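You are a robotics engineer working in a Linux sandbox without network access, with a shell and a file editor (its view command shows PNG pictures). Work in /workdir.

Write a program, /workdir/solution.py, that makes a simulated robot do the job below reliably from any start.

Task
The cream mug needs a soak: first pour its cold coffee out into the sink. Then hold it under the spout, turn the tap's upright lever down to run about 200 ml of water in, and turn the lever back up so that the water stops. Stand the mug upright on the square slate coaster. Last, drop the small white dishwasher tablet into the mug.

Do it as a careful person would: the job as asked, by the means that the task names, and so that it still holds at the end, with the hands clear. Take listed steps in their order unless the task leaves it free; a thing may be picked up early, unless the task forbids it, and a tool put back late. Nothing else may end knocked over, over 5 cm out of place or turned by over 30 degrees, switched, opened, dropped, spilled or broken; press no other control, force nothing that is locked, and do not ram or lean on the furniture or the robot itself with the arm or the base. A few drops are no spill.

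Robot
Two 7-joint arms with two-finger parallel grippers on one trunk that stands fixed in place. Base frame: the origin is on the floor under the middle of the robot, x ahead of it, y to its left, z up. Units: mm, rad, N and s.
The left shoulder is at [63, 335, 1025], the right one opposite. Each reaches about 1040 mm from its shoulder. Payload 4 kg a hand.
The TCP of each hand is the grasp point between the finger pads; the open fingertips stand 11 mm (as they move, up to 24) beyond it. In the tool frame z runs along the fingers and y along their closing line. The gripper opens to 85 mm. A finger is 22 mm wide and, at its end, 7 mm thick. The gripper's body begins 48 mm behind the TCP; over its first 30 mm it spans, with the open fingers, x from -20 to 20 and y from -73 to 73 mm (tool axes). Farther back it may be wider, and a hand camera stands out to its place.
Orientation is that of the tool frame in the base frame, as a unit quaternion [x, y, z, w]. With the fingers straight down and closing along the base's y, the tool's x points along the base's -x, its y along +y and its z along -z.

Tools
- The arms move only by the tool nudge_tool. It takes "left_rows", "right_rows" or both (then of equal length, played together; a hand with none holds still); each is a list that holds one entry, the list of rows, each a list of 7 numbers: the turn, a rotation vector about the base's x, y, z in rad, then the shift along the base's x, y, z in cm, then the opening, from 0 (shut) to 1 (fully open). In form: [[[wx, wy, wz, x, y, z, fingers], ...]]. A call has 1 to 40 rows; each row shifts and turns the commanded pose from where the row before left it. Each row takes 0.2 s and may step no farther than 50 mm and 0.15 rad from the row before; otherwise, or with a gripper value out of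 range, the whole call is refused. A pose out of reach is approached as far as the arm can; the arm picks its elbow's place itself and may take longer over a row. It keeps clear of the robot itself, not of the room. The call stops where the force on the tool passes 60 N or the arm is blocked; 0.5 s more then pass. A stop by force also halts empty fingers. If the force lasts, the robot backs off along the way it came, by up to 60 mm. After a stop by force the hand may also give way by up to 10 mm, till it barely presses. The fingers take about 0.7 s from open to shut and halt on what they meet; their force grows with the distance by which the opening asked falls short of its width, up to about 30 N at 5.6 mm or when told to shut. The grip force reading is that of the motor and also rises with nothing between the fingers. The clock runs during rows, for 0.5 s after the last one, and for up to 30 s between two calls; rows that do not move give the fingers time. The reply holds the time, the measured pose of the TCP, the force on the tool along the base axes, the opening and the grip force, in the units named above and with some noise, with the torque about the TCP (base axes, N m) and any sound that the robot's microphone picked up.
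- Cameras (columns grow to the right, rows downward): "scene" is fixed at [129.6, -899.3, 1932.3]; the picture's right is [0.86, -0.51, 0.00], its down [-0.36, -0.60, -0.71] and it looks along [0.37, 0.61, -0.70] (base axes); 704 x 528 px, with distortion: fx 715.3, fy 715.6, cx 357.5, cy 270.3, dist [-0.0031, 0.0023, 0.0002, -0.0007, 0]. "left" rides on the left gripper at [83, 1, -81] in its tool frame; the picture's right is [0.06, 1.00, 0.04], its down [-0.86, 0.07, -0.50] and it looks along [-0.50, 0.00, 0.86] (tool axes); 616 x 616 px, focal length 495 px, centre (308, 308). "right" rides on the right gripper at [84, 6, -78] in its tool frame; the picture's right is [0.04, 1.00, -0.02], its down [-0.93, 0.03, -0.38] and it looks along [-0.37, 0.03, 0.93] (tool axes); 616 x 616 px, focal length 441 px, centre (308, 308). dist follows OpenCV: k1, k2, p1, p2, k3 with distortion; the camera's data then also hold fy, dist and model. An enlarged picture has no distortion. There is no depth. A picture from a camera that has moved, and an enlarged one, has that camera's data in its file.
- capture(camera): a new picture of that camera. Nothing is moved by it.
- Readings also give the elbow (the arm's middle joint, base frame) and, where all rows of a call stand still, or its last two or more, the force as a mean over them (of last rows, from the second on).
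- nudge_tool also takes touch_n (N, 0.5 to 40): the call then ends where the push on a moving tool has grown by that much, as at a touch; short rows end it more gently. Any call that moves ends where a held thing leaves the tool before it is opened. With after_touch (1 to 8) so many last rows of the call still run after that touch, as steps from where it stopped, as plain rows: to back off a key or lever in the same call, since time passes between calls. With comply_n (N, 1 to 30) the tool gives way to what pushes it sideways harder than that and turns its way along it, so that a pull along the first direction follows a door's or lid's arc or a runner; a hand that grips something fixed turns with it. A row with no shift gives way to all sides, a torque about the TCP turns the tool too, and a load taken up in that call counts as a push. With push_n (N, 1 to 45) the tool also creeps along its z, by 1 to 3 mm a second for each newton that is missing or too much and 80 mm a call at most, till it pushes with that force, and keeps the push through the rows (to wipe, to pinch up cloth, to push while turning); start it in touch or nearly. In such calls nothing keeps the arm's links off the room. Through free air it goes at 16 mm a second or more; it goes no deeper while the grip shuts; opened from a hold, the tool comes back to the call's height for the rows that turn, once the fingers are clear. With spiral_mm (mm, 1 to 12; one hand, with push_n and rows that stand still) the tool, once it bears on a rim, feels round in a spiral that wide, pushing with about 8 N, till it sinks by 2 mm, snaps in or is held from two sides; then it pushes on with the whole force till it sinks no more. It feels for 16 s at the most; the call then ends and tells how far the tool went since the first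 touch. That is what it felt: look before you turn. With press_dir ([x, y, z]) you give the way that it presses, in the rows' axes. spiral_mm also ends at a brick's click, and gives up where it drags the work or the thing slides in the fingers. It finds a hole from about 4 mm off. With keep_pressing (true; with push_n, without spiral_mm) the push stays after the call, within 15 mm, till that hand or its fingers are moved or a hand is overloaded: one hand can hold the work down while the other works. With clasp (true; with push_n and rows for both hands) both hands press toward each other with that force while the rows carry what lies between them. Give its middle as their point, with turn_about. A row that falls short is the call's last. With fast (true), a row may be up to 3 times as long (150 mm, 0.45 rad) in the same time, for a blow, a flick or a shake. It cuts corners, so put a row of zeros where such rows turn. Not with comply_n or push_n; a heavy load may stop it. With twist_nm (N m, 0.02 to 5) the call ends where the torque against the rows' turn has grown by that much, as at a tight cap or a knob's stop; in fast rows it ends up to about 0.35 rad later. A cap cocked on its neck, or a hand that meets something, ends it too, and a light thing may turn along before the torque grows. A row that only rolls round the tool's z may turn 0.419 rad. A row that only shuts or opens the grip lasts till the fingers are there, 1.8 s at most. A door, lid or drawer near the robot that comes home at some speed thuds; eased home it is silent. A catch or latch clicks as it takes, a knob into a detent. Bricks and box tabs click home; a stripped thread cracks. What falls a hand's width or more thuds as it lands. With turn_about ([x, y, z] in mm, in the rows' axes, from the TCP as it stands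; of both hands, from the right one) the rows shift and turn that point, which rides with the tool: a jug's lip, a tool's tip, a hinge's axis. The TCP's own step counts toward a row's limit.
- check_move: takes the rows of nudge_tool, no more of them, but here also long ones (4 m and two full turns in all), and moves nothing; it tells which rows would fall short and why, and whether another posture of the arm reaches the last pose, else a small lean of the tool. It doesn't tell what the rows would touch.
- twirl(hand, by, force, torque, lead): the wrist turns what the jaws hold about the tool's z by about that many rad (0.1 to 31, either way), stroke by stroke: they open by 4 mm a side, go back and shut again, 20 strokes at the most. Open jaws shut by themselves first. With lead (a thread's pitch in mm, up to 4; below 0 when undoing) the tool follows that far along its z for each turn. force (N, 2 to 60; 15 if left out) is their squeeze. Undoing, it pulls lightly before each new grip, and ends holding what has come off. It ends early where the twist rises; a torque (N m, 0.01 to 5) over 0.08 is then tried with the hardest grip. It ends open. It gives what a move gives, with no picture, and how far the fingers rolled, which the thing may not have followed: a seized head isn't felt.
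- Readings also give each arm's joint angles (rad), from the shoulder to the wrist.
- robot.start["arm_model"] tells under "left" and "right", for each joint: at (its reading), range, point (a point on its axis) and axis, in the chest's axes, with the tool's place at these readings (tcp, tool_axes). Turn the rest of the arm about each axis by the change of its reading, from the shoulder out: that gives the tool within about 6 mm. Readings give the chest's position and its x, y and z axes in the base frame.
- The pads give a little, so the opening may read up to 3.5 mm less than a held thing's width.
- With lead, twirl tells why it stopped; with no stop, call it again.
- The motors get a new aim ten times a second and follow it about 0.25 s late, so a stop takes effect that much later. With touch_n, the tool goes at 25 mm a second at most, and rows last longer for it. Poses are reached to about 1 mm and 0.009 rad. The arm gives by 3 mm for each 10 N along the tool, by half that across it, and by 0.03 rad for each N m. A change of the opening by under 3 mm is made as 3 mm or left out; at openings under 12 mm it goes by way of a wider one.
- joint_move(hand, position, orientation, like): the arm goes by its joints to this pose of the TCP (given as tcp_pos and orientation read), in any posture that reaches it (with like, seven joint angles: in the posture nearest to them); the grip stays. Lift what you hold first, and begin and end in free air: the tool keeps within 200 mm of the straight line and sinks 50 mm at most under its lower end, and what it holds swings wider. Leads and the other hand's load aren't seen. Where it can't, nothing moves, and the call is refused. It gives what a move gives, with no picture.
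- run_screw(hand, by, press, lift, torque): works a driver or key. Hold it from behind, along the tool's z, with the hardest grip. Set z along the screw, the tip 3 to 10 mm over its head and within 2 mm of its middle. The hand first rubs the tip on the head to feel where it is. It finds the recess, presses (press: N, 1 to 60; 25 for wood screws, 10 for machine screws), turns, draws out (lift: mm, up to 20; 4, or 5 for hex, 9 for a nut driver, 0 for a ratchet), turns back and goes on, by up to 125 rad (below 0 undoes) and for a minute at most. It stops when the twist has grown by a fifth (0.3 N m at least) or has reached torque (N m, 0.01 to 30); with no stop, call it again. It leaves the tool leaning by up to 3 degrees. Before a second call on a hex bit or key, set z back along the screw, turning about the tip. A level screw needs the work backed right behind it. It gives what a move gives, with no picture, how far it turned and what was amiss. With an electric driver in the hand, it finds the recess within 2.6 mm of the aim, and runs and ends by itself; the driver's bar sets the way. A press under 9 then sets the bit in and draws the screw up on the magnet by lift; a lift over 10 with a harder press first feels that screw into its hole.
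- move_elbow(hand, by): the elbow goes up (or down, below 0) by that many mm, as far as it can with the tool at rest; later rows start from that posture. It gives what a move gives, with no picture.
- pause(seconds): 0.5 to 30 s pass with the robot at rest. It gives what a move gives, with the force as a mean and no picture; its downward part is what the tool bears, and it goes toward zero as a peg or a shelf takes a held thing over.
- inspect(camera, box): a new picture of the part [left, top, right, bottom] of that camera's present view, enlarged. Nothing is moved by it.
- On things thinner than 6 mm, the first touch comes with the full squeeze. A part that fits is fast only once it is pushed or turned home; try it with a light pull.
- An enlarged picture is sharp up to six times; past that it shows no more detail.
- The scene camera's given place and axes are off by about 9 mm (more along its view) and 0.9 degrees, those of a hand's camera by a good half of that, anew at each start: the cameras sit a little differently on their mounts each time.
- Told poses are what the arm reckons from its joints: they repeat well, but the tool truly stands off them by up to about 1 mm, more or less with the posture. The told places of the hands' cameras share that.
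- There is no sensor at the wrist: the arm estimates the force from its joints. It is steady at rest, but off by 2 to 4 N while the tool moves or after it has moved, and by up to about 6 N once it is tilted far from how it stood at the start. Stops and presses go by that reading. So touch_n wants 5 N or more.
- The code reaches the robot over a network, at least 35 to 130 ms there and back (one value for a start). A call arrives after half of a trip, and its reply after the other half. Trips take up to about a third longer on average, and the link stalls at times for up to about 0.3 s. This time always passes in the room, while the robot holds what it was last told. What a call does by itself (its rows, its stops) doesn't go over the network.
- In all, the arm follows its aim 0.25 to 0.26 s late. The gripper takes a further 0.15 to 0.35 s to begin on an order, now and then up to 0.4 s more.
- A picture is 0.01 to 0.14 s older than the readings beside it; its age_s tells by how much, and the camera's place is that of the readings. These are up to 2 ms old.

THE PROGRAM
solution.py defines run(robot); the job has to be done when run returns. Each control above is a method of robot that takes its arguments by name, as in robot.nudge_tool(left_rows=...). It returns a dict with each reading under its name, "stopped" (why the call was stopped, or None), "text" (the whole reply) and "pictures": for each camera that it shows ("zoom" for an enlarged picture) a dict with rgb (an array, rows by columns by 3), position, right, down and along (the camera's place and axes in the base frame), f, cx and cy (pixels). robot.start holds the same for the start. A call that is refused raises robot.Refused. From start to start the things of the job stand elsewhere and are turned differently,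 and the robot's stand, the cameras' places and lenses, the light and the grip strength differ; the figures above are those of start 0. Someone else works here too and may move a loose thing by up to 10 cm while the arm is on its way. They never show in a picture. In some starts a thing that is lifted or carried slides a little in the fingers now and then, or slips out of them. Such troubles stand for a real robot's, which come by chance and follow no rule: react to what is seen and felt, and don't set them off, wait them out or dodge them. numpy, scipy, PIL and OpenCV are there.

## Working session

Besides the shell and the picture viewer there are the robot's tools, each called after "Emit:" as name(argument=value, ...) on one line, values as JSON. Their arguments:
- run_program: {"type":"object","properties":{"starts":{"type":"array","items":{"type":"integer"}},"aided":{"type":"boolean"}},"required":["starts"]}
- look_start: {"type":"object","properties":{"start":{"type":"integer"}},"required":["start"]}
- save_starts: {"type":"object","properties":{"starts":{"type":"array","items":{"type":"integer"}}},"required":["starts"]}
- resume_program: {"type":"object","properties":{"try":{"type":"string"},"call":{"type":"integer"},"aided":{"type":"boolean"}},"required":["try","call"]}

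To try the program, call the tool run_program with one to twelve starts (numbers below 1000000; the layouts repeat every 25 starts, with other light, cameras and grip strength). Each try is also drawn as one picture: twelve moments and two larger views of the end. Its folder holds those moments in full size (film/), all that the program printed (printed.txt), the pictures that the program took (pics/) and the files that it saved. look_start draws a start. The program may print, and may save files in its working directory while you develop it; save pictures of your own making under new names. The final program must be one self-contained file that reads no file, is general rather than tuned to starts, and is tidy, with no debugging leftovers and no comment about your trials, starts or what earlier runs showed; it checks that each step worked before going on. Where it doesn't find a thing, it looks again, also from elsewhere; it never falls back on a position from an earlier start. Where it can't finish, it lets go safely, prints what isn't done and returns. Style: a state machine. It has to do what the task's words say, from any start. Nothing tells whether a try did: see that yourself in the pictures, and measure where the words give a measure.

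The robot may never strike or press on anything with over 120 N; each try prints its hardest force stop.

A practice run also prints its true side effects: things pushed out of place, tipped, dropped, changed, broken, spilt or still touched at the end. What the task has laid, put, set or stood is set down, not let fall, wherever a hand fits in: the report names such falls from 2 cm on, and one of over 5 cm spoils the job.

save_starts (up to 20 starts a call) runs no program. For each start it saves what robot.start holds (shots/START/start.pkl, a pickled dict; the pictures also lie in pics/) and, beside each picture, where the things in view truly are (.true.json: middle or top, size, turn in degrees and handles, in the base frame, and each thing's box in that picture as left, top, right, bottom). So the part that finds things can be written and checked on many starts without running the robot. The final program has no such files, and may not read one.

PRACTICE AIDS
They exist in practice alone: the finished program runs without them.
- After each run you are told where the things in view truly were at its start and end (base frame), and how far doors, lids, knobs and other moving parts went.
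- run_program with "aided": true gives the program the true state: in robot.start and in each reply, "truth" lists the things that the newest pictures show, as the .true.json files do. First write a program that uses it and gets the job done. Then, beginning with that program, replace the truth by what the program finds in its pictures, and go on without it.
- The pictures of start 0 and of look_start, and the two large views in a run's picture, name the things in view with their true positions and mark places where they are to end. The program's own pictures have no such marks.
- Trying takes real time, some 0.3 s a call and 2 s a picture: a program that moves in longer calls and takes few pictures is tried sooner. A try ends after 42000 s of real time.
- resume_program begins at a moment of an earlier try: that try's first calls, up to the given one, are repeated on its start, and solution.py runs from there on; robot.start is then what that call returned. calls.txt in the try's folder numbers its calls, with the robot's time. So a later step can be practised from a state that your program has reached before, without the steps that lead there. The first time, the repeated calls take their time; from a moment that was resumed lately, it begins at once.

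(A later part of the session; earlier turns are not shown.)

```bash
cd /workdir/dev && ls && wc -l p*.py && cat p5_job.py
```

```text
a1.py
a2.py
a3.py
a4.py
a5.py
a6.py
build.sh
d1.py
d2.py
e1.py
e2.py
e3.py
e4.py
e5.py
e6.py
e7.py
ed.py
ends.py
grid.py
h1.py
k1.py
k2.py
kin0.py
m.png
mc.py
mem.py
mk2.sh
mock.py
mont.py
mv.sh
p1_base.py
p2_arm.py
p3_stub.py
p3_vision.py
p4_plan.py
p5_job.py
p6_stub.py
p7_debug.py
p8_vdebug.py
pk.py
r1.py
rs.py
sh.py
sw.py
t1.py
t10.py
t2.py
t3.py
t4.py
t5.py
t6.py
t7.py
t8.py
t9.py
tr.py
ul.py
v1.py
v2.py
v3.py
v4.py
v5.py
v6.py
vl.py
w1.py
xlib.py
   237 p1_base.py
   424 p2_arm.py
    48 p3_stub.py
   716 p3_vision.py
   243 p4_plan.py
   928 p5_job.py
     0 p6_stub.py
    30 p7_debug.py
    26 p8_vdebug.py
    15 pk.py
  2667 total
# ------------------------------------------------------------------------------------- the tap

WATER_ML, WATER_LEAST, WATER_MOST = 200.0, 182.0, 232.0


class Lever:
    """The tap's lever in a hand's grip. Logs its angle over time, since the flow goes with the angle."""
    ROW_S, DELAY_S, STEP = 0.2, 0.25, 5 * DEG
    PLAY = 1.5 * DEG    # the lean at which the water begins to run

    def __init__(self, arm, kitchen, viewpoint, view, earlier):
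        """`earlier` is the grip before this one, if that may have left the tap open."""
        self.arm, self.kitchen, self.viewpoint = arm, kitchen, viewpoint
        self.upright_view = earlier.upright_view if earlier else view
        self.drag, self.regrips = (earlier.drag, earlier.regrips + 1) if earlier else (0.0, 0)
        self.idle_force = arm.reading("wrist_force")
        self.grip = self.aimed = arm.pose
        self.aim, self.lag = 0.0, 3 * DEG
        self.log, self.is_held = [], False

    def seize(self, angle):
        """Shuts the fingers on the rod, which leans by this angle, and gives way to any side load."""
        width = self.arm.set_opening(0)
        across = self.arm.axes[:, 1]
        load = (self.arm.reading("wrist_force") - self.idle_force) @ across
        if abs(load) > 6:
            self.arm.send([np.append(np.zeros(3), 0.015 * load * across)] + [np.zeros(6)])
        self.aimed = self.arm.pose
        self.grip = self.aimed - (lever_pose(self.kitchen, self.aimed, angle, 0.0) - self.aimed)
        self.grip[5], self.aim = 0.0, angle
        self.is_held = 6 < width < 19

    @property
    def angle(self):
        """The lean that has the rod midway between the pads, wherever it has slid along them."""
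        angles = np.arange(-5, 45, 0.05) * DEG
        spoke = self.kitchen.point(Kitchen.LEVER_GRIP) - self.kitchen.point(Kitchen.LEVER_PIVOT)
        shifts = Rotation.from_rotvec(np.outer(angles, -self.kitchen.axes[:, 1])).apply(spoke) - spoke
        return angles[np.argmin(np.abs((self.grip[:3] + shifts - self.arm.tcp) @ self.arm.axes[:, 1]))]

    @property
    def force(self):
        return abs((self.arm.reading("wrist_force") - self.idle_force) @ self.kitchen.axes[:, 0])

    def hand_pose(self, aim, angle):
        """The arm is soft across its reach. Aiming off that way puts the load on a pad's face, not on its friction."""
        bearing = self.arm.bearing(self.grip)
        most = np.interp(wrap(self.grip[3] - bearing) / DEG, (27, 55), (22, 0))
        push = np.clip((angle - aim) / (4 * DEG), -1, 1)
        return moved(lever_pose(self.kitchen, self.grip, aim, angle), push * most * heading(bearing - np.pi / 2))

    def swing(self, aim):
        """Carries the aim round the pivot; the arm gives under the load, so the lever lags behind."""
        before = self.angle
        aims = np.linspace(self.aim, aim, int(np.ceil(abs(aim - self.aim) / self.STEP + 1e-6)) + 1)

        def angles():
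            return np.maximum(np.clip(before, aims - self.lag, aims + self.lag), 0)

        poses = np.array([self.hand_pose(*pair) for pair in zip(aims, angles())])[1:]
        stopped = self.arm.follow([poses], aim=self.aimed)
        if stopped:
            self.aim, self.aimed = self.angle, self.arm.pose
            raise Setback(f"the lever hand stopped: {stopped}")
        self.aim, self.aimed = aim, poses[-1]
        if aim > before + 2 * DEG:
            self.lag, self.drag = np.clip(aim - self.angle, 0, 10 * DEG), self.force
        times = self.arm.link.clock - 0.5 + self.DELAY_S - self.ROW_S * np.arange(len(aims))[::-1]
        self.log += list(zip(times, np.maximum(angles() - self.PLAY, 0)))

    def swept(self, until):
        """The lever's angle beyond its play, summed over time, in rad s."""
        times, angles = np.array(self.log + [(max(until, self.log[-1][0]), self.log[-1][1])]).T
        return np.sum(np.diff(times) * (angles[1:] + angles[:-1]) / 2)

    def closing_sweep(self):
        """What a closing that begins now will add to that sum."""
        speed, opened = self.STEP / self.ROW_S, max(self.angle - self.PLAY, 0)
        return opened * (0.1 + self.DELAY_S + (self.aim - self.angle + self.lag + opened / 2) / speed)

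    def open(self, angle):
        if not self.log:
            self.swing(11 * DEG)
        self.swing(angle + self.lag)

    def press_home(self):
        """Pushes the lever on in ever smaller steps, until it is upright or stalls at its stop."""
        upright = -DEG * (2.5 if self.regrips else 1)   # the pads give, and a lever gripped leaning is less well known
        for _ in range(14):
            before, spare = self.angle, 56 - norm(self.arm.reading("wrist_force"))
            if before < upright or (spare < 4 and before < DEG):
                return
            step = min(0.8 * max(before, 0) + np.clip(spare / 20, 0.4, 2) * DEG, 3 * DEG)
            self.swing(self.aim - step)
            is_pressed = self.force > max(self.drag + 20, 34) or self.angle - self.aim > self.lag + 8 * DEG
            if self.angle < DEG and before - self.angle < 0.1 * step and is_pressed:
                return

    def ease(self):
        """Takes most of the push off the upright lever. A part stays, so that nothing draws it back."""
        eased = moved(self.aimed, 0.6 * (self.arm.tcp - self.aimed[:3]) * (1, 1, 0))
        self.arm.follow([np.array([(self.aimed + eased) / 2, eased])], aim=self.aimed)
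        self.aim, self.aimed, ahead = self.angle, eased, heading(self.grip[3])
        self.grip = moved(self.grip, (self.arm.tcp - self.grip[:3]) @ ahead * ahead)

    def shut(self):
        """Turns the lever up against its stop."""
        for _ in range(2):
            with suppress(Setback):     # a stop by force may back the hand off, and the lever with it
                self.swing(min(self.aim, 2 * DEG - self.lag))
                self.press_home()
                return self.ease()
            self.lag = 0.0

    def let_go(self):
        self.arm.set_opening(LEVER_OPENING)
        self.is_held = False
        self.arm.run(self.arm.straight([self.viewpoint], (18.0, 0.1)), aim=self.aimed)


# ------------------------------------------------------------------------------------- the job

@dataclass
class Hold:
    """The mug in a hand: the plan's grip, and where the mug was last seen in the tool frame."""
    arm: Arm
    grip: int
    turn: int
    planned_pitch: float
    handle: float       # its azimuth from the hand's
    rim: np.ndarray
    axis: np.ndarray
    doubts: int = 0     # how often setting it down was broken off
    setbacks: int = 0

    @property
    def pitch(self):
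        """The hand's pitch that has the mug upright."""
        return np.arctan2(-self.axis[2], self.axis[0])

    def corrected(self, pose):
        """The pose that has the mug where the planned pose would have had it."""
        rim = pose[:3] + rim_offset(pose[3], self.planned_pitch)
        pose = make_pose(rim, pose[3], self.pitch)
        return moved(pose, -tool_axes(pose) @ self.rim)

    @property
    def is_poor(self):
        rim = tool_axes(make_pose(np.zeros(3), 0.0, self.pitch)) @ self.rim
        return rim[2] < 12 or rim[0] > 15 or abs(self.pitch - self.planned_pitch) > 14 * DEG


class State(Enum):
    SURVEY = auto()
    PICK_MUG = auto()
    CARRY_MUG = auto()
    POUR = auto()
    FILL = auto()
    FILL_STANDING = auto()
    SET_DOWN = auto()
    CHECK_MUG = auto()
    PICK_TABLET = auto()
    DROP_TABLET = auto()
    RECOVER = auto()
    DONE = auto()


class Job:
    """Each state has a method, which does its step, checks it and returns the next state."""
    MOST_STEPS, MOST_SETBACKS = 90, 12
    # Sets of stations to look at the worktop from: u, v, distance, pitch, and azimuth from u, in degrees.
    SEARCHES = (((-10, -360, 480, 40, 15), (-170, -340, 450, 55, 0), (-80, -560, 480, 45, -30)),
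                ((90, -400, 400, 35, -20), (-150, -560, 400, 55, 20), (-110, -300, 400, 45, -45)),
                ((0, 0, 420, 45, 0), (-100, 380, 480, 45, 0)))

    def __init__(self, robot):
        self.link = Link(robot)
        self.arms = {hand: Arm(self.link, hand) for hand in HANDS}
        self.eyes = Eyes(self.link, self.arms)
        self.kitchen = self.mug = self.coaster = self.tablet = None
        self.clutter = []
        self.surveyed, self.setbacks = False, 0
        self.is_cramped = False             # no way was found lately, so paths may pass closer to things
        self.parked = set()
        self.plan = self.hold = self.lever = None
        self.mug_penalties = Counter()      # added costs of the grips that served badly, so that others are tried
        self.tablet_penalties = Counter()   # the same, by the hand's pitch
        self.tablet_hold = None             # the arm, and the tablet's middle in its tool frame
        self.contents, self.water = Contents.SLOPS, 0.0
        self.flow = 115.0                   # ml/s for each rad of the lever, until it is measured
        self.tap_hand = None                # the hand that opened the tap, until it is seen shut
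        self.has_fallen = False             # the mug slipped out, and has not been set down since
        self.on_coaster = self.tablet_dropped = self.tablet_in = False

    def run(self):
        steps = {
            State.SURVEY: self.survey,
            State.PICK_MUG: self.pick_mug,
            State.CARRY_MUG: self.carry_mug,
            State.POUR: self.pour,
            State.FILL: self.fill,
            State.FILL_STANDING: self.fill_standing,
            State.SET_DOWN: self.set_down,
            State.CHECK_MUG: self.check_mug,
            State.PICK_TABLET: self.pick_tablet,
            State.DROP_TABLET: self.drop_tablet,
            State.RECOVER: self.recover,
        }
        state = State.SURVEY
        try:
            for _ in range(self.MOST_STEPS):
                if state is State.DONE or self.setbacks > self.MOST_SETBACKS:
                    break
                print(f"{self.link.clock:6.1f} s  {state.name}")
                try:
                    state = steps[state]()
                except Setback as setback:
                    print(f"          {setback}")
                    state, self.setbacks = State.RECOVER, self.setbacks + setback.weight
                    self.is_cramped = isinstance(setback, NoWay)
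        finally:
            self.finish()

    # Moving about

    def other(self, arm):
        return self.arms[HANDS[1 - HANDS.index(arm.name)]]

    def obstacles(self, arm=None, without=()):
        loose = [self.mug if self.hold is None else None,
                 None if self.tablet_hold or self.tablet_dropped else self.tablet]
        posts = [post for thing in loose if thing and not any(thing is x for x in without) for post in thing.posts()]
        return Obstacles(self.kitchen, self.clutter + posts, arm and self.other(arm).present_balls(),
                         Obstacles.margin / (2 if self.is_cramped else 1))

    def park_pose(self, arm):
        bearing = arm.side * np.clip(arm.side * self.kitchen.yaw + 50 * DEG, 25 * DEG, 90 * DEG)
        place = arm.shoulder + 400 * heading(bearing)
        return make_pose((place[0], place[1], self.kitchen.top + 330), bearing, 80 * DEG)

    def obstacles_alone(self, arm):
        """The obstacles for this arm as they will be once the other one is parked."""
        other = self.other(arm)
        return replace(self.obstacles(), balls=other.planned_balls(self.park_pose(other)))

    def park(self, arm):
        if arm.name in self.parked:
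            return
        pose, bearing = self.park_pose(arm), arm.bearing(arm.tcp)
        # Failing that pose, any other will do that is high and near the shoulder: there the joints may swing freely.
        goals = [pose] + [make_pose(np.append(arm.shoulder[:2], pose[2]) + reach * heading(bearing), arm.pose[3], pitch)
                          for reach in (430, 520, 600) for pitch in (arm.pose[4], 50 * DEG, 25 * DEG)]
        obstacles = self.obstacles(arm)
        paths = (arm.route(goal, obstacles, thorough=thorough) for goal in goals for thorough in (False, True))
        path = next((path for path in paths if path is not None), None)
        if path is None:
            arm.raise_elbow(10)
            raise NoWay(f"no clear way back for the {arm.name} arm")
        arm.run(path)
        if not arm.unwind(pose):
            self.straighten(arm, arm.tcp)
            arm.unwind(pose)
        self.parked.add(arm.name)

    def holds_mug(self, arm):
        return self.hold is not None and self.hold.arm is arm

    def straighten(self, arm, toward):
        """Unwinds the joints where the hand is in line with the forearm, so that a held mug stays upright."""
        pitch, most_tilt = (self.hold.pitch, 16 * DEG) if self.holds_mug(arm) else (10 * DEG, np.pi)
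        for bearing, lean in itertools.product((arm.bearing(toward), self.park_pose(arm)[3]), (0.25, -0.3)):
            pose = arm.straight_wrist_pose(bearing, pitch, lean)
            if self.obstacles(arm).gap(arm.planned_balls(pose, load=arm.load)) > 50:
                path = arm.route(pose, self.obstacles(arm), pace=Arm.SMOOTH, thorough=True)
                if path is not None:
                    self.parked.discard(arm.name)
                    arm.run(path)
                    arm.raise_elbow(8)
                    arm.unwind(pose, most_tilt)
                    return
        if arm.reading("elbow")[2] > self.kitchen.top + 260:        # a lower elbow may free a joint from its stop
            arm.move_elbow(arm.elbow_room(-70))

    def prepare(self, arm, goal, attempt):
        """Readies the arm for a way to the goal; later attempts begin from other, unwound postures."""
        if attempt == 1 and not self.holds_mug(arm):
            self.park(arm)
        elif attempt:
            self.straighten(arm, arm.tcp if attempt == 1 else goal)
        arm.raise_elbow(10 if attempt else 70)

    def travel(self, options, aim, alone=True):
        """Takes the first of the options (arm, goal, poses to follow it, tag) with a clear way; returns its tag."""
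        options = list(options)
        for attempt in range(3):
            prepared = set()
            for rank, (arm, goal, then, tag) in enumerate(options if attempt else options[:4]):
                if arm not in prepared:
< truncated lines 377-717 >
...er(self.gauge_standing_mug(), self.flow * swept)
        if self.water > before + 60:
            self.flow = np.clip((self.water - before) / swept, 45, 250)
        return State.FILL_STANDING if self.contents is Contents.NOTHING and self.is_under_spout() else State.PICK_MUG

    def stand_mug(self, puts, wary=False):
        """Stands the held mug on the first of these (spot, azimuth) that it gets to; returns that spot.

        If wary it looks once more from there, and returns None if things have been moved.
        """
        hold, arm = self.hold, self.hold.arm

        def options():
            for spot, azimuth in puts:
                pose = mug_grip(self.mug, self.plan.spots[spot], azimuth, hold.planned_pitch)
                down = hold.corrected(pose)
                above = moved(down, CARRY * UP)
                yield arm, arm.drawn_in(above, arm.load.mass), (above, down, moved(down, back=STAND_OFF)), (spot, pose)

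        spot, pose = self.travel(options(), "to stand the mug down")
        self.watch_hold()
        if wary and spot != MugPlan.BOWL and self.notice_moves(arm.name, "scene"):
            print("          things are not where they were seen before")
            return None
        down = hold.corrected(pose)
        if arm.overload(down, arm.load.mass) > 0:
            arm.brace(self.kitchen.top + 150)
        arm.go(moved(down, LIFT * UP), pace=Arm.SLOW)
        self.lower_mug(self.plan.spots[spot][2], pose[3] + hold.handle, 14 if spot == MugPlan.BOWL else 6)
        return spot

    def lower_mug(self, level, handle, doubt):
        """Lowers the mug until it touches, at about this level, and lets it go."""
        hold, arm = self.hold, self.hold.arm

        def clearance():
            return (arm.tcp + arm.axes @ hold.rim - self.mug.rim + self.mug.foot)[2] - level

        touched = clearance() > doubt + 5 and arm.feel(moved(arm.pose, (doubt + 3 - clearance()) * UP), 12)
        if touched:
            self.watch_hold()
            if clearance() > doubt + 5:
                arm.go(moved(arm.pose, LIFT * UP), pace=Arm.SLOW)
                raise Setback("the mug met something on its way down")
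        else:
            arm.follow(arm.straight([moved(arm.pose, -(clearance() + doubt) * UP)], (1.6, 0.03)), touch_n=7)
        self.has_fallen = False
        self.mug = replace(self.mug, foot=np.append((arm.tcp + arm.axes @ hold.rim)[:2], level), handle=handle)
        self.let_mug_go()
        self.withdraw(arm)

    def let_mug_go(self):
        arm, self.hold = self.hold.arm, None
        arm.load = NO_LOAD
        arm.set_opening(FULL_OPENING)

    def set_down(self):
        hold, arm = self.hold, self.hold.arm
        self.park(self.other(arm))
        self.notice_moves("scene")
        self.plan = MugPlan(self.arms, self.mug, self.coaster, self.obstacles())
        puts = self.plan.puts(self.contents, hold.grip, hold.turn, leeway=1 + self.setbacks)
        spot = self.stand_mug(puts or self.plan.refuges(hold.grip, hold.turn), wary=hold.doubts < 3)
        if spot is None:
            hold.doubts += 1
            return State.SET_DOWN
        if spot == MugPlan.COASTER:
            return State.CHECK_MUG
        self.mug = self.see_mug(arm.name)
        return State.FILL_STANDING if spot == MugPlan.BOWL and self.is_under_spout() else State.PICK_MUG

    def check_mug(self):
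        """Sees that the mug stands on the coaster and, once the tablet is dropped, that it lies inside."""
        picture = self.look_at((self.mug.foot + self.mug.rim) / 2, 270, (50 + 10 * (self.setbacks % 3)) * DEG)
        before, self.mug = self.mug, self.grounded(self.locate(find_mug, "mug", [picture], self.mug))
        if not self.on_coaster or norm(self.mug.foot - before.foot) > 5:
            self.coaster = self.locate(find_coaster, "coaster", [picture], self.coaster)
        self.on_coaster = not self.has_fallen and norm((self.mug.foot - self.coaster.top)[:2]) < 12
        volume = look_into_standing(picture, self.mug).volume
        if not self.tablet_dropped:
            if self.has_fallen and (volume or self.water) < self.water - 25:
                self.contents = Contents.NOTHING
            self.water = volume or self.water
        elif not self.tablet_in:
            self.tablet_in = holds_tablet(picture, self.mug) or (volume or 0) > self.water + 16
            if not self.tablet_in:
                self.tablet = self.locate(find_tablet, "tablet")
                self.tablet_dropped = False
        if not self.on_coaster:
            return State.PICK_MUG
        return State.DONE if self.tablet_in else State.PICK_TABLET

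    def tablet_drops(self, arm, middle):
        """(cost, pose) that have the held tablet at the mug's mouth, best first. Deeper in, the fingers could wedge."""
        turn, pitch, height = combinations(np.arange(-60, 61, 20) * DEG, np.arange(5, 86, 10) * DEG, (5, 14, 26))
        poses = make_pose(self.mug.rim + height[:, None] * UP, arm.bearing(self.mug.rim) + turn, pitch)
        poses = moved(poses, -tool_axes(poses) @ middle)
        costs = np.max([arm.strain(p, self.obstacles(), 45.0) for p in (poses, moved(poses, 35 * UP))], 0)
        costs = np.where(height > 26 - 36 * pitch, costs + height / 30, np.inf)
        return [(costs[i], poses[i]) for i, in best(costs, 10)]

    def tablet_picks(self):
        """(cost, arm, grip, width), best first; a hand that can't take it on to the mug comes last."""
        grips, widths, skews = tablet_grips(self.tablet)
        obstacles, picks = self.obstacles(without=[self.tablet]), []
        obstacles.posts += [(top - 3 * UP, radius) for top, radius in self.coaster.posts()]
        for arm in self.arms.values():
            onward = min((cost for cost, _ in self.tablet_drops(arm, np.array([0, 0, 18.0]))), default=10.0)
            # Low things are covered generously, and the hand feels its way, so at need it may come closer to them.
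            costs = np.min([np.max([arm.strain(poses, obstacles.trimmed(trim), 62.0) + trim / 3 for poses in (
                grips, moved(grips, back=STAND_OFF), moved(grips, LIFT * UP))], 0) for trim in (0, 8, 16, 24)], 0)
            costs += onward + 0.5 * np.cos(grips[:, 4]) + widths / 60 + (skews / (12 * DEG)) ** 2
            costs += [self.tablet_penalties[pitch] for pitch in grips[:, 4]]
            picks += [(costs[i], arm, grips[i], widths[i]) for i, in best(costs, 8)]
        return sorted(picks, key=lambda pick: pick[0])

    def pick_tablet(self):
        self.tablet = self.tablet or self.locate(find_tablet, "tablet")

        def options():
            for _, arm, grip, width in self.tablet_picks():
                near = moved(grip, back=STAND_OFF)
                yield arm, self.hover_pose(arm, near), (near, grip, moved(grip, LIFT * UP)), (arm, grip, width)

        arm, grip, width = self.travel(options(), "to the tablet")
        arm.open_to(FULL_OPENING)
        planned, hover = self.tablet, arm.pose
        for close in (False, True):
            self.tablet = self.see(find_tablet, [self.eyes.snap(arm.name)], self.tablet)
            if not self.tablet or norm((self.tablet.top - planned.top)[:2]) > 14:
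                print("          the tablet is not where it was seen before")
                self.tablet_penalties[grip[4]] += 0.05 if self.tablet else 0.2
                if close:
                    arm.go(hover)
                return State.PICK_TABLET
            grips, widths, _ = tablet_grips(self.tablet)
            same = np.argmin(np.abs(wrap(grips[:, 3:5] - grip[3:5])).sum(1) + np.abs(widths - width) / 30)
            grip, width = grips[same], widths[same]
            if close:
                arm.set_opening(width + 24)
            arm.go(moved(grip, back=24 if close else STAND_OFF))
        if arm.feel(grip, 8):
            if norm(arm.tcp - grip[:3]) > 7:
                self.tablet_penalties[grip[4]] += 0.2
                raise Setback("the hand met something on its way round the tablet")
            arm.go(moved(arm.pose, 3 * UP))
        held = arm.set_opening(0)
        if not min(self.tablet.size[:2]) - 6 < held < width + 6:
            raise Setback(f"the fingers shut to {held:.0f} mm, which is not the tablet's width")
        self.tablet_hold = arm, (self.tablet.top - UP * self.tablet.size[2] / 2 - arm.tcp) @ arm.axes
        arm.load = Load(np.array([[*self.tablet_hold[1], 22.0]]), 0.0)
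        arm.go(moved(grip, LIFT * UP), pace=Arm.SLOW)
        return State.DROP_TABLET

    def has_tablet(self):
        return self.tablet_hold[0].grip == 0 and self.tablet_hold[0].opening > 9

    def let_tablet_go(self, gap):
        arm, self.tablet_hold = self.tablet_hold[0], None
        arm.load = NO_LOAD
        arm.set_opening(arm.opening + gap)

    def lay_tablet(self, spots):
        """Lays the held tablet on the first of these spots that the hand gets to."""
        arm, middle = self.tablet_hold
        poses = [make_pose(spot + UP * self.tablet.size[2] / 2, arm.bearing(spot), arm.pose[4]) for spot in spots]
        poses = [moved(pose, -tool_axes(pose) @ middle) for pose in poses]
        azimuth = arm.pose[3]
        spot, pose = self.travel(((arm, moved(pose, LIFT * UP), (pose,), (spot, pose))
                                  for spot, pose in zip(spots, poses)), "to lay the tablet down")
        arm.feel(pose, 7)
        self.let_tablet_go(20)
        self.tablet = replace(self.tablet, top=spot + UP * self.tablet.size[2], yaw=self.tablet.yaw + pose[3] - azimuth)
        self.withdraw(arm)
        arm.set_opening(FULL_OPENING)

    def drop_tablet(self):
        arm, middle = self.tablet_hold
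        if not self.has_tablet():
            raise Setback("the tablet has left the fingers")
        drops = self.tablet_drops(arm, middle)
        if not drops:
            # Out of this hand's reach: hand it over by way of a spot that is near both shoulders.
            spots = MugPlan.free_spots(self.mug, self.coaster, self.obstacles())
            self.lay_tablet(sorted(spots, key=lambda spot: max(norm(spot - a.shoulder) for a in self.arms.values())))
            return State.PICK_TABLET
        pose = self.travel(((arm, moved(pose, 35 * UP), (pose,), pose) for _, pose in drops), "over the mug")
        if not self.has_tablet():
            raise Setback("the tablet has left the fingers")
        mug = self.see_mug(arm.name, "scene")
        if mug and norm((mug.foot - self.mug.foot)[:2]) > 10:
            print("          the mug is not where it was seen before")
            self.mug = mug
            return State.DROP_TABLET
        if arm.feel(pose, 7) and self.has_tablet():
            raise Setback("the hand met something over the mug")
        self.let_tablet_go(9)
        self.tablet_dropped = True
        arm.go(moved(pose, 35 * UP), pace=Arm.SLOW)
        arm.set_opening(FULL_OPENING)
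        return State.CHECK_MUG

    def secure_tap(self):
        """Shuts the tap if it may be running; the water then has to be gauged anew."""
        if self.tap_hand and self.contents is Contents.WATER:
            self.contents = Contents.NOTHING
        if self.tap_hand and not self.lever.is_held:
            obstacles = self.obstacles(self.tap_hand)
            self.take_lever(self.tap_hand, lever_grips(self.tap_hand, obstacles)[0][:12], self.hold is None)
        if self.lever and self.lever.is_held:
            try:
                self.lever.shut()
            finally:
                self.leave_lever()

    def free_hands(self):
        """Forgets what has left the fingers, and draws the empty hands back and opens them."""
        if self.hold and not self.has_mug():
            self.let_mug_go()
            self.mug, self.has_fallen = None, True
        if self.tablet_hold and not self.has_tablet():
            self.tablet_dropped = norm((self.tablet_hold[0].tcp - self.mug.rim)[:2]) < 70
            self.let_tablet_go(20)
            self.tablet = None
        busy = [self.hold and self.hold.arm, self.tablet_hold and self.tablet_hold[0]]
        for arm in self.arms.values():
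            if arm not in busy and arm.name not in self.parked:
                if arm.grip == 0:
                    arm.set_opening(arm.opening + 20)
                if arm.tcp[2] < self.kitchen.top + 160:
                    self.withdraw(arm)
                self.park(arm)
            if arm not in busy:
                arm.open_to(FULL_OPENING)

    def recover_hold(self):
        """Rights the held mug; if the arm doesn't get away with it, stands it back to take it in another way."""
        hold, arm = self.hold, self.hold.arm
        hold.setbacks += 1
        if abs(arm.pose[5]) > 0.01:
            arm.go(moved(arm.pose, roll=-arm.pose[5]))
        if hold.setbacks < 2 or norm((arm.tcp + arm.axes @ hold.rim - self.mug.foot)[:2]) > 20:
            return State.CARRY_MUG
        self.mug_penalties[hold.grip] += 4.5
        self.lower_mug(self.mug.foot[2], arm.pose[3] + hold.handle, 14)
        return State.PICK_MUG

    def recover(self):
        if not self.surveyed:
            return State.SURVEY
        self.secure_tap()
        self.free_hands()
        if self.hold:
            return self.recover_hold()
        if self.tablet_hold:
            return State.DROP_TABLET
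        self.mug = self.mug or self.locate(find_mug, "mug")
        if self.contents is Contents.WATER and self.mug.foot[2] > self.kitchen.top - 50:
            return State.CHECK_MUG
        if self.contents is Contents.NOTHING and self.is_under_spout():
            self.judge_water(self.gauge_standing_mug())
        return State.FILL_STANDING if self.contents is Contents.NOTHING and self.is_under_spout() else State.PICK_MUG

    def put_all_down(self):
        if self.hold:
            self.stand_mug(self.plan.refuges(self.hold.grip, self.hold.turn))
        if self.tablet_hold:
            spots = MugPlan.free_spots(self.mug, self.coaster, self.obstacles())
            self.lay_tablet(sorted(spots, key=lambda spot: norm(spot - self.tablet_hold[0].tcp)))

    def finish(self):
        """Leaves the tap shut and the hands empty and clear, and says what isn't done."""
        if self.surveyed:
            for step in (self.secure_tap, self.free_hands, self.put_all_down, self.free_hands):
                try:
                    step()
                except Setback as setback:
                    print(f"          {setback}")
        undone = [step for step, done in (
            ("pouring the mug out", self.contents is not Contents.SLOPS),
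            ("running the water in", self.contents is Contents.WATER),
            ("shutting the tap", self.tap_hand is None),
            ("standing the mug on the coaster", self.on_coaster),
            ("dropping the tablet in", self.tablet_in),
            ("clearing the hands", len(self.parked) == len(HANDS))) if not done]
        print("Not done: " + "; ".join(undone) if undone else "The job is done.")


def run(robot):
    Job(robot).run()
```

```bash
cd /workdir/dev && sed -n 282,470p p5_job.py
```

```text
            arm.move_elbow(arm.elbow_room(-70))

    def prepare(self, arm, goal, attempt):
        """Readies the arm for a way to the goal; later attempts begin from other, unwound postures."""
        if attempt == 1 and not self.holds_mug(arm):
            self.park(arm)
        elif attempt:
            self.straighten(arm, arm.tcp if attempt == 1 else goal)
        arm.raise_elbow(10 if attempt else 70)

    def travel(self, options, aim, alone=True):
        """Takes the first of the options (arm, goal, poses to follow it, tag) with a clear way; returns its tag."""
        options = list(options)
        for attempt in range(3):
            prepared = set()
            for rank, (arm, goal, then, tag) in enumerate(options if attempt else options[:4]):
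                if arm not in prepared:
                    prepared.add(arm)
                    if alone:
                        self.park(self.other(arm))
                    self.prepare(arm, goal, attempt)
                pace, reserve = Arm.SMOOTH if arm.grip == 0 else Arm.BRISK, 0.2 if attempt else 0.5
                path = arm.route(goal, self.obstacles(arm), then, pace, False, reserve)
                if path is None and rank % 5 == 0:
                    path = arm.route(goal, self.obstacles(arm), then, pace, True, reserve)
                if path is not None:
                    self.parked.discard(arm.name)
                    self.is_cramped = False
                    arm.run(path)
                    arm.raise_elbow(70)
                    if not then or arm.can_go_on([], then, self.obstacles(arm)):
                        return tag
        raise NoWay(f"found no clear way {aim}")

    def look_at(self, target, distance, pitch, azimuth=None, hands=HANDS, opening=FULL_OPENING):
        """A picture of the target by the camera of whichever free hand gets the better view."""
        options = [(cost + 0.3 * (hand in self.parked), self.arms[hand], pose) for hand in hands
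                   for cost, pose in views(self.arms[hand], self.eyes.mounts[hand], target, distance, pitch,
                                           self.obstacles_alone(self.arms[hand]), azimuth)]
        options.sort(key=lambda option: option[0])
        arm = self.travel(((arm, pose, (), arm) for _, arm, pose in options), "to a viewpoint")
        arm.open_to(opening)
        return self.eyes.snap(arm.name)

    def scan(self, stations):
        """Pictures of the worktop from as many of these stations as can be reached."""
        pictures = []
        for u, v, distance, pitch, turn in stations:
            with suppress(NoWay):
                target, azimuth = self.kitchen.point((u, v, 0)), self.kitchen.yaw + turn * DEG
                pictures.append(self.look_at(target, distance, pitch * DEG, azimuth))
        return pictures

    def see(self, find, pictures, near=None):
        """Finds a thing close to its last place, else anywhere in these pictures; or None."""
        bodies = post_bodies([(top, 0.8 * radius) for top, radius in self.clutter], self.kitchen)
        if find is not find_mug and self.mug and not self.hold:
            bodies += mug_bodies(self.mug)
        pictures = [picture.without(bodies) for picture in pictures]
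        return (near and find(pictures, self.kitchen, near)) or find(pictures, self.kitchen)

    def locate(self, find, name, pictures=(), near=None):
        """As see(), but failing that it looks all over the worktop, from other places each time."""
        thing = self.see(find, pictures or [self.eyes.snap("scene")], near)
        for stations in self.SEARCHES:
            thing = thing or self.see(find, self.scan(stations) + [self.eyes.snap("scene")])
        if not thing:
            raise Lost(f"the {name} is not to be seen")
        return thing

    def grounded(self, mug):
        """The mug at the very level of what it stands on."""
        if mug is None or mug.foot[2] < self.kitchen.top - 50:
            return mug
        on_coaster = self.coaster and norm((mug.foot - self.coaster.top)[:2]) < self.coaster.size[0] / 2
        return replace(mug, foot=np.append(mug.foot[:2], self.coaster.top[2] if on_coaster else self.kitchen.top))

    def see_mug(self, *cameras):
        return self.grounded(self.see(find_mug, [self.eyes.snap(camera) for camera in cameras], self.mug))

    def notice_moves(self, *cameras):
        """Looks whether the coaster or the tablet is somewhere else by now."""
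        pictures, before = [self.eyes.snap(camera) for camera in cameras], (self.coaster, self.tablet)

        def newest(find, known):
            seen = self.see(find, pictures, known)
            return seen if seen and (not known or norm(seen.top - known.top) > 14) else known

        self.coaster = newest(find_coaster, self.coaster)
        if not self.tablet_dropped:
            self.tablet = newest(find_tablet, self.tablet)
        return self.coaster is not before[0] or self.tablet is not before[1]

    def hover_pose(self, arm, near):
        """Where to stop for a look on the way to the pose near a thing."""
        inward = -heading(arm.bearing(near))
        poses = np.array([moved(near, 50 * np.cos(near[4]) * UP, back=80), moved(near, 70 * UP + 60 * inward),
                          moved(near, 70 * UP), moved(near, 30 * UP + 40 * inward), near])
        return poses[np.argmin(np.minimum(arm.strain(poses, self.obstacles(arm)), [9, 9, 9, 9, 5]) + np.arange(5) / 4)]

    def withdraw(self, arm):
        """Draws the open hand back from between things."""
        near = moved(arm.pose, back=STAND_OFF)
        for pose in (near, moved(near, -40 * heading(arm.bearing(near))), moved(arm.pose, 40 * UP)):
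            poses = np.vstack([arm.pose, *arm.straight([pose], Arm.SMOOTH)])
            gaps = arm.gaps(poses, Obstacles(self.kitchen, self.clutter), arm.high_elbow(poses)[0])
            if gaps.min() > min(gaps[0] - 2, 1) and arm.rehearse(poses) is not None:
                return arm.go(pose, pace=(18.0, 0.1))

    # States

    def spot_sink(self):
        """The kitchen, roughly. If no camera shows it, the hands go up and aside for the next try."""
        for camera in ("scene", *HANDS):
            kitchen = find_sink(self.eyes.snap(camera))
            if kitchen:
                return kitchen
        for arm in self.arms.values():
            bearing = arm.side * (45 - 30 * (self.setbacks % 3)) * DEG
            arm.unwind(make_pose(arm.shoulder + 380 * heading(bearing) + 240 * UP, bearing, 55 * DEG))
        raise Setback("the sink is not to be seen")

    def survey(self):
        self.kitchen = rough = self.spot_sink()
        # Until the worktop has been looked at, the arms keep above anything that may stand on it.
        self.clutter = [(rough.point((0, v, 225)), 280.0) for v in (-800, -520, 520, 800)]
        for arm in self.arms.values():
            if arm.unwind(self.park_pose(arm)):
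                self.parked.add(arm.name)
        overview, pictures = self.eyes.snap("scene"), []
        for arm, (turn, opening) in itertools.product(self.arms.values(), ((40, 25.0), (5, FULL_OPENING))):
            azimuth = rough.yaw - arm.side * (turn + 12 * (self.setbacks % 3)) * DEG
            pictures.append(self.look_at(rough.point((10, 0, 0)), 560, 30 * DEG, azimuth, [arm.name], opening))
        kitchen = self.eyes.measure_kitchen(pictures, rough)
        if not kitchen:
            self.park(arm)
            raise Setback("the hand cameras don't confirm the sink")
        self.kitchen = kitchen
        self.eyes.align_scene(overview, rough, kitchen)
        pictures = self.scan(self.SEARCHES[0]) + [overview]
        self.mug = find_mug(pictures, kitchen)
        self.clutter = find_clutter([p.without(mug_bodies(self.mug) if self.mug else []) for p in pictures], kitchen)
        self.surveyed = True
        self.tablet = self.see(find_tablet, pictures)
        self.coaster = self.see(find_coaster, pictures)
        return State.PICK_MUG

    def pick_mug(self):
        for arm in self.arms.values():      # parking unwinds the joints, which is hard to do with the mug in hand
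            self.park(arm)
        self.mug = self.grounded(self.mug or self.locate(find_mug, "mug"))
        self.coaster = self.coaster or self.locate(find_coaster, "coaster")
        self.plan = MugPlan(self.arms, self.mug, self.coaster, self.obstacles(without=[self.mug]))

        def options():
            for grip, turn, azimuth in self.plan.picks(self.contents, self.mug_penalties):
                hand, pitch = self.plan.grips[grip]
                pose = mug_grip(self.mug, self.mug.foot, azimuth, pitch)
                near = moved(pose, back=STAND_OFF)
                yield (self.arms[hand], self.hover_pose(self.arms[hand], near), (near, pose, moved(pose, LIFT * UP)),
                       (self.arms[hand], grip, turn, azimuth, pitch))

        arm, grip, turn, azimuth, pitch = self.travel(options(), "to the mug")
        arm.open_to(FULL_OPENING)
        planned, hover = self.mug, arm.pose
        for close in (False, True):
            self.mug = self.see_mug(arm.name)
            if not self.mug or norm((self.mug.foot - planned.foot)[:2]) > 14 \
                    or abs(wrap(self.mug.handle - planned.handle)) > 12 * DEG:
                print("          the mug is not as it was seen before")
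                self.mug_penalties[grip] += 0.1 if self.mug else 0.5
                if close:
                    arm.go(hover)
                return State.PICK_MUG
            pose = mug_grip(self.mug, self.mug.foot, azimuth, pitch)
            arm.go(moved(pose, back=52 if close else STAND_OFF))
        if arm.feel(pose, 10):
            self.mug_penalties[grip] += 1
            raise Setback("the hand met something on its way round the mug")
        width = arm.set_opening(0)
        if abs(width - 2 * self.mug.radius) > 4:
            self.mug_penalties[grip] += 1
            arm.set_opening(FULL_OPENING)
            raise Setback(f"the fingers shut to {width:.0f} mm, which is not the mug's width")
        rim = (self.mug.rim - arm.tcp) @ arm.axes * (1, 0, 1)
        self.hold = Hold(arm, grip, turn, pitch, self.mug.handle - azimuth, rim, UP @ arm.axes)
        arm.load = mug_load(self.mug, self.contents, pitch, self.hold.handle)
        self.on_coaster = False
        self.watch_hold()
```

```bash
cd /workdir/dev && sed -n 470,635p p5_job.py; grep -n "def align_scene" -A32 p3_vision.py
```

```text
        self.watch_hold()
        lifted = moved(pose, LIFT * UP)
        if arm.overload(lifted, arm.load.mass) > 0:
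            arm.brace(self.kitchen.top + 150)
        seated = self.hold.rim
        arm.go(moved(pose, 14 * UP), pace=(5.0, 0.05))
        self.watch_hold()
        if norm(self.hold.rim - seated) < 6:
            arm.go(lifted, pace=Arm.SLOW)
            self.watch_hold()
        if norm(self.hold.rim - seated) > 6:
            print("          the mug slid in the fingers")
            self.lower_mug(self.mug.foot[2], self.mug.handle, 10)
            return State.PICK_MUG
        if arm.overload(lifted, arm.load.mass) > 0:
            arm.go(arm.drawn_in(lifted, arm.load.mass), pace=Arm.SLOW)
        return State.CARRY_MUG

    def has_mug(self):
        return self.hold.arm.grip == 0 and self.hold.arm.opening > 2 * self.mug.radius - 12

    def watch_hold(self):
        """Sees how the mug sits in the fingers now, and what is in it."""
        if not self.has_mug():
            raise Setback("the mug has left the fingers")
        arm, hold = self.hold.arm, self.hold
        picture = self.eyes.snap(arm.name)
        inside = look_into_held(picture, self.mug.scale, arm.tcp + arm.axes @ hold.rim, arm.axes @ hold.axis,
                                arm.axes[:, 1])
        hold.rim, hold.axis = (inside.rim - arm.tcp) @ arm.axes, inside.axis @ arm.axes
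        grip = hold.corrected(mug_grip(self.mug, np.zeros(3), 0.0, hold.planned_pitch))
        arm.load = replace(arm.load, balls=mug_balls(self.mug, grip, hold.handle, CARRY - LIFT))
        return inside

    def carry_mug(self):
        self.watch_hold()
        if self.hold.is_poor or not self.plan.can_act(self.contents, self.hold.grip, self.hold.turn):
            return State.SET_DOWN
        return State.POUR if self.contents is Contents.SLOPS else State.FILL

    def pour(self):
        hold, arm = self.hold, self.hold.arm
        ways = pours(arm, self.mug, hold.pitch, hold.handle, self.obstacles())
        pose, tipped = self.travel(((arm, way[1], (way[2], way[1]), way[1:]) for way in ways), "over the bowl")
        self.watch_hold()
        if hold.is_poor:
            return State.SET_DOWN
        arm.go(tipped, pace=(10.0, 0.075))
        self.link.call("pause", seconds=2.5)
        arm.go(pose, pace=Arm.BRISK)
        inside = self.watch_hold()
        if inside.is_dark or (inside.volume or 0) > 50:
            raise Setback("the mug is not empty yet")
        self.contents, self.water = Contents.NOTHING, 0.0
        return State.CARRY_MUG

    def take_lever(self, arm, grips, alone):
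        """Goes to the lever, sees just where it is, and grips it."""
        def options():
            for grip in grips:
                pulled = lever_pose(self.kitchen, grip, LEVER_ANGLE, LEVER_ANGLE)
                near = moved(grip, back=STAND_OFF)
                pushed = lever_pose(self.kitchen, grip, LEVER_PUSH, 0.0)
                yield arm, self.hover_pose(arm, near), (near, grip, pulled, pushed), grip

        arm.open_to(LEVER_OPENING)
        grip = self.travel(options(), "to the lever", alone)
        pictures = [self.eyes.snap(arm.name)]
        viewpoint = moved(grip, back=STAND_OFF)
        arm.go(viewpoint)
        pictures.append(self.eyes.snap(arm.name))
        seen = find_lever(pictures, self.kitchen, 45 * DEG if self.tap_hand else 0.0)
        if not seen:
            raise Setback("the lever is not to be seen")
        shift, angle = seen
        grip = moved(lever_pose(self.kitchen, grip, angle, angle), shift)
        arm.go(moved(grip, back=36))
        if arm.feel(grip, 10):
            raise Setback("the hand met something on its way round the lever")
        self.lever = Lever(arm, replace(self.kitchen, origin=self.kitchen.origin + shift), viewpoint, pictures[-1],
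                           self.tap_hand and self.lever)
        self.lever.seize(angle)
        if not self.lever.is_held:
            arm.set_opening(LEVER_OPENING)
            raise Setback("the fingers missed the lever")

    def leave_lever(self):
        """Lets the lever go and sees that it stands as it did at first."""
        lever, self.tap_hand = self.lever, self.lever.arm
        lever.let_go()
        turn = lever_turn(lever.upright_view, self.eyes.snap(lever.arm.name), lever.kitchen)
        note('lever turn', round(turn / DEG, 1)) #DBG
        if turn > (0.9 + 0.4 * lever.regrips) * DEG:
            raise Setback("the lever is not quite upright")
        self.tap_hand = None

    def run_water(self, target, watched):
        """Opens the tap and shuts it as the mug gets to the target; a held mug is watched meanwhile."""
        lever, amount = self.lever, target - self.water
        before = lever.swept(self.link.clock) if lever.log else 0.0
        self.tap_hand, flows = lever.arm, [self.flow]
        lever.open(np.clip(lever.PLAY + amount / (5 * self.flow), 7 * DEG, 15 * DEG))
        for _ in range(40):
            began = self.link.clock
            seen = self.watch_hold().volume if watched else None
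            swept = lever.swept(self.link.clock) - before
            if seen is not None and max(seen - self.water, self.flow * swept) > 55:
                flows.append((seen - self.water) / swept)
                self.flow = np.clip(np.median(flows), 45, 250)
            lever.arm.send(np.zeros((1, 6)))
            left = amount / self.flow - (lever.swept(self.link.clock) - before) - lever.closing_sweep()
            wait = left / max(lever.angle - lever.PLAY, 2 * DEG)
            if wait < self.link.clock - began + 0.7:
                time.sleep(float(max(wait, 0)))
                break
        lever.shut()
        return lever.swept(self.link.clock) - before

    def judge_water(self, seen, added=0.0):
        """Takes in a reading of the mug, after about so much more has run."""
        before, self.water = self.water, self.water + added if seen is None else seen * (seen > 50)
        print(f"          the mug holds {self.water:.0f} ml")
        # In a brimful mug there is no waterline to see, so a reading that falls means too much as well.
        if self.water > WATER_MOST or self.water < before + added / 4 - 30:
            self.contents = Contents.SLOPS
        elif self.water >= WATER_LEAST:
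            self.contents = Contents.WATER

    def fill(self):
        hold, holder = self.hold, self.hold.arm
        holder.load = replace(holder.load, mass=Contents.WATER.value)
        setups = self.plan.setups[hold.grip]
        holds = list({tuple(pose): pose for _, pose, _ in setups}.values())
        pose = self.travel(((holder, hold.corrected(pose), (), pose) for pose in holds), "under the spout")
        self.judge_water(self.watch_hold().volume)
        if self.contents is not Contents.NOTHING or hold.is_poor:
            return State.CARRY_MUG
        self.take_lever(self.other(holder), [grip for _, p, grip in setups if np.array_equal(p, pose)], False)
        for _ in range(3):
            if self.contents is Contents.NOTHING:
                self.watch_hold()
                if norm(hold.corrected(pose)[:3] - holder.tcp) > 6 or abs(hold.pitch - holder.pose[4]) > 5 * DEG:
                    holder.follow(holder.straight([hold.corrected(pose)], Arm.SLOW))
                swept = self.run_water(WATER_ML, watched=True)
                self.judge_water(self.watch_hold().volume, self.flow * swept)
        self.leave_lever()
        if (self.watch_hold().volume or 0) > self.water + 20:
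            self.tap_hand, self.contents = self.other(holder), Contents.NOTHING
            raise Setback("the water still runs")
        return State.CARRY_MUG

    def gauge_standing_mug(self):
        picture = self.look_at(self.mug.rim, 330, 35 * DEG)
        self.mug = self.locate(find_mug, "mug", [picture], self.mug)
        return look_into_standing(picture, self.mug).volume

    def is_under_spout(self):
        return self.mug is not None and norm((self.mug.foot - self.kitchen.point(Kitchen.OUTLET))[:2]) < 20

    def fill_standing(self):
        levers = [(cost, self.arms[hand], grip) for hand in HANDS for grip, cost in zip(*self.plan.levers[hand])]
        if not levers:
            raise Setback("neither hand reaches the lever")
        arm = min(levers, key=lambda lever: lever[0])[1]
        print("          the hands can't reach spout and lever at once, so the mug stands under the spout")
        self.take_lever(arm, self.plan.levers[arm.name][0][:12], True)
341:    def align_scene(self, pictures, seen, kitchen):
342-        """Finds the scene camera's error from the kitchen as its pictures had it and as it truly is."""
343-        position, axes = pictures[0].position, pictures[0].axes
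344-        shift = (kitchen.point(seen.local(position)) - position) @ axes
345-        error = fit(pictures, lambda values, p: self.as_seen(sink_outline(kitchen, p), p, values), np.zeros(6),
346-                    2 * np.array(self.HAND_SPREAD), (5, 4, 3, 2, 2),
347-                    np.append(shift, (kitchen.yaw - seen.yaw) * axes[2]))
348-        self.errors["scene"] += error
349-        for picture in pictures:
350-            picture.correct(error)
351-
352-
353-# Loose things
354-
355-def search_grid(kitchen, near, cell, level=0.0):
356-    """Points round the given place, or with none all over the worktop."""
357-    if near is None:
358-        return kitchen.point(np.stack(np.meshgrid(np.arange(Kitchen.FRONT, Kitchen.WALL - 20, cell),
359-                                                  np.arange(-900, 620, cell), level), -1)[:, :, 0])
360-    steps = np.arange(-30, 31, cell)
361-    return near + np.stack(np.meshgrid(steps, steps, 0), -1)[:, :, 0]
362-
363-
364-def is_open_worktop(kitchen, points):
365-    """Whether the points lie over the worktop, and off the sink and the fittings."""
366-    above = points * (1, 1, 0) + (kitchen.top + 30) * UP
367-    return (kitchen.clearance(above) > 15) & (np.abs(kitchen.local(points)[..., 1]) > SINK_RIM[2] + 10)
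368-
369-
370-def evidence(pictures, outline, middles, cell):
371-    """For outlines about each of the middles, how much the pictures speak for them (above 0) or against."""
372-    total = np.zeros(middles.shape[:-1])
373-    for picture in pictures:
```

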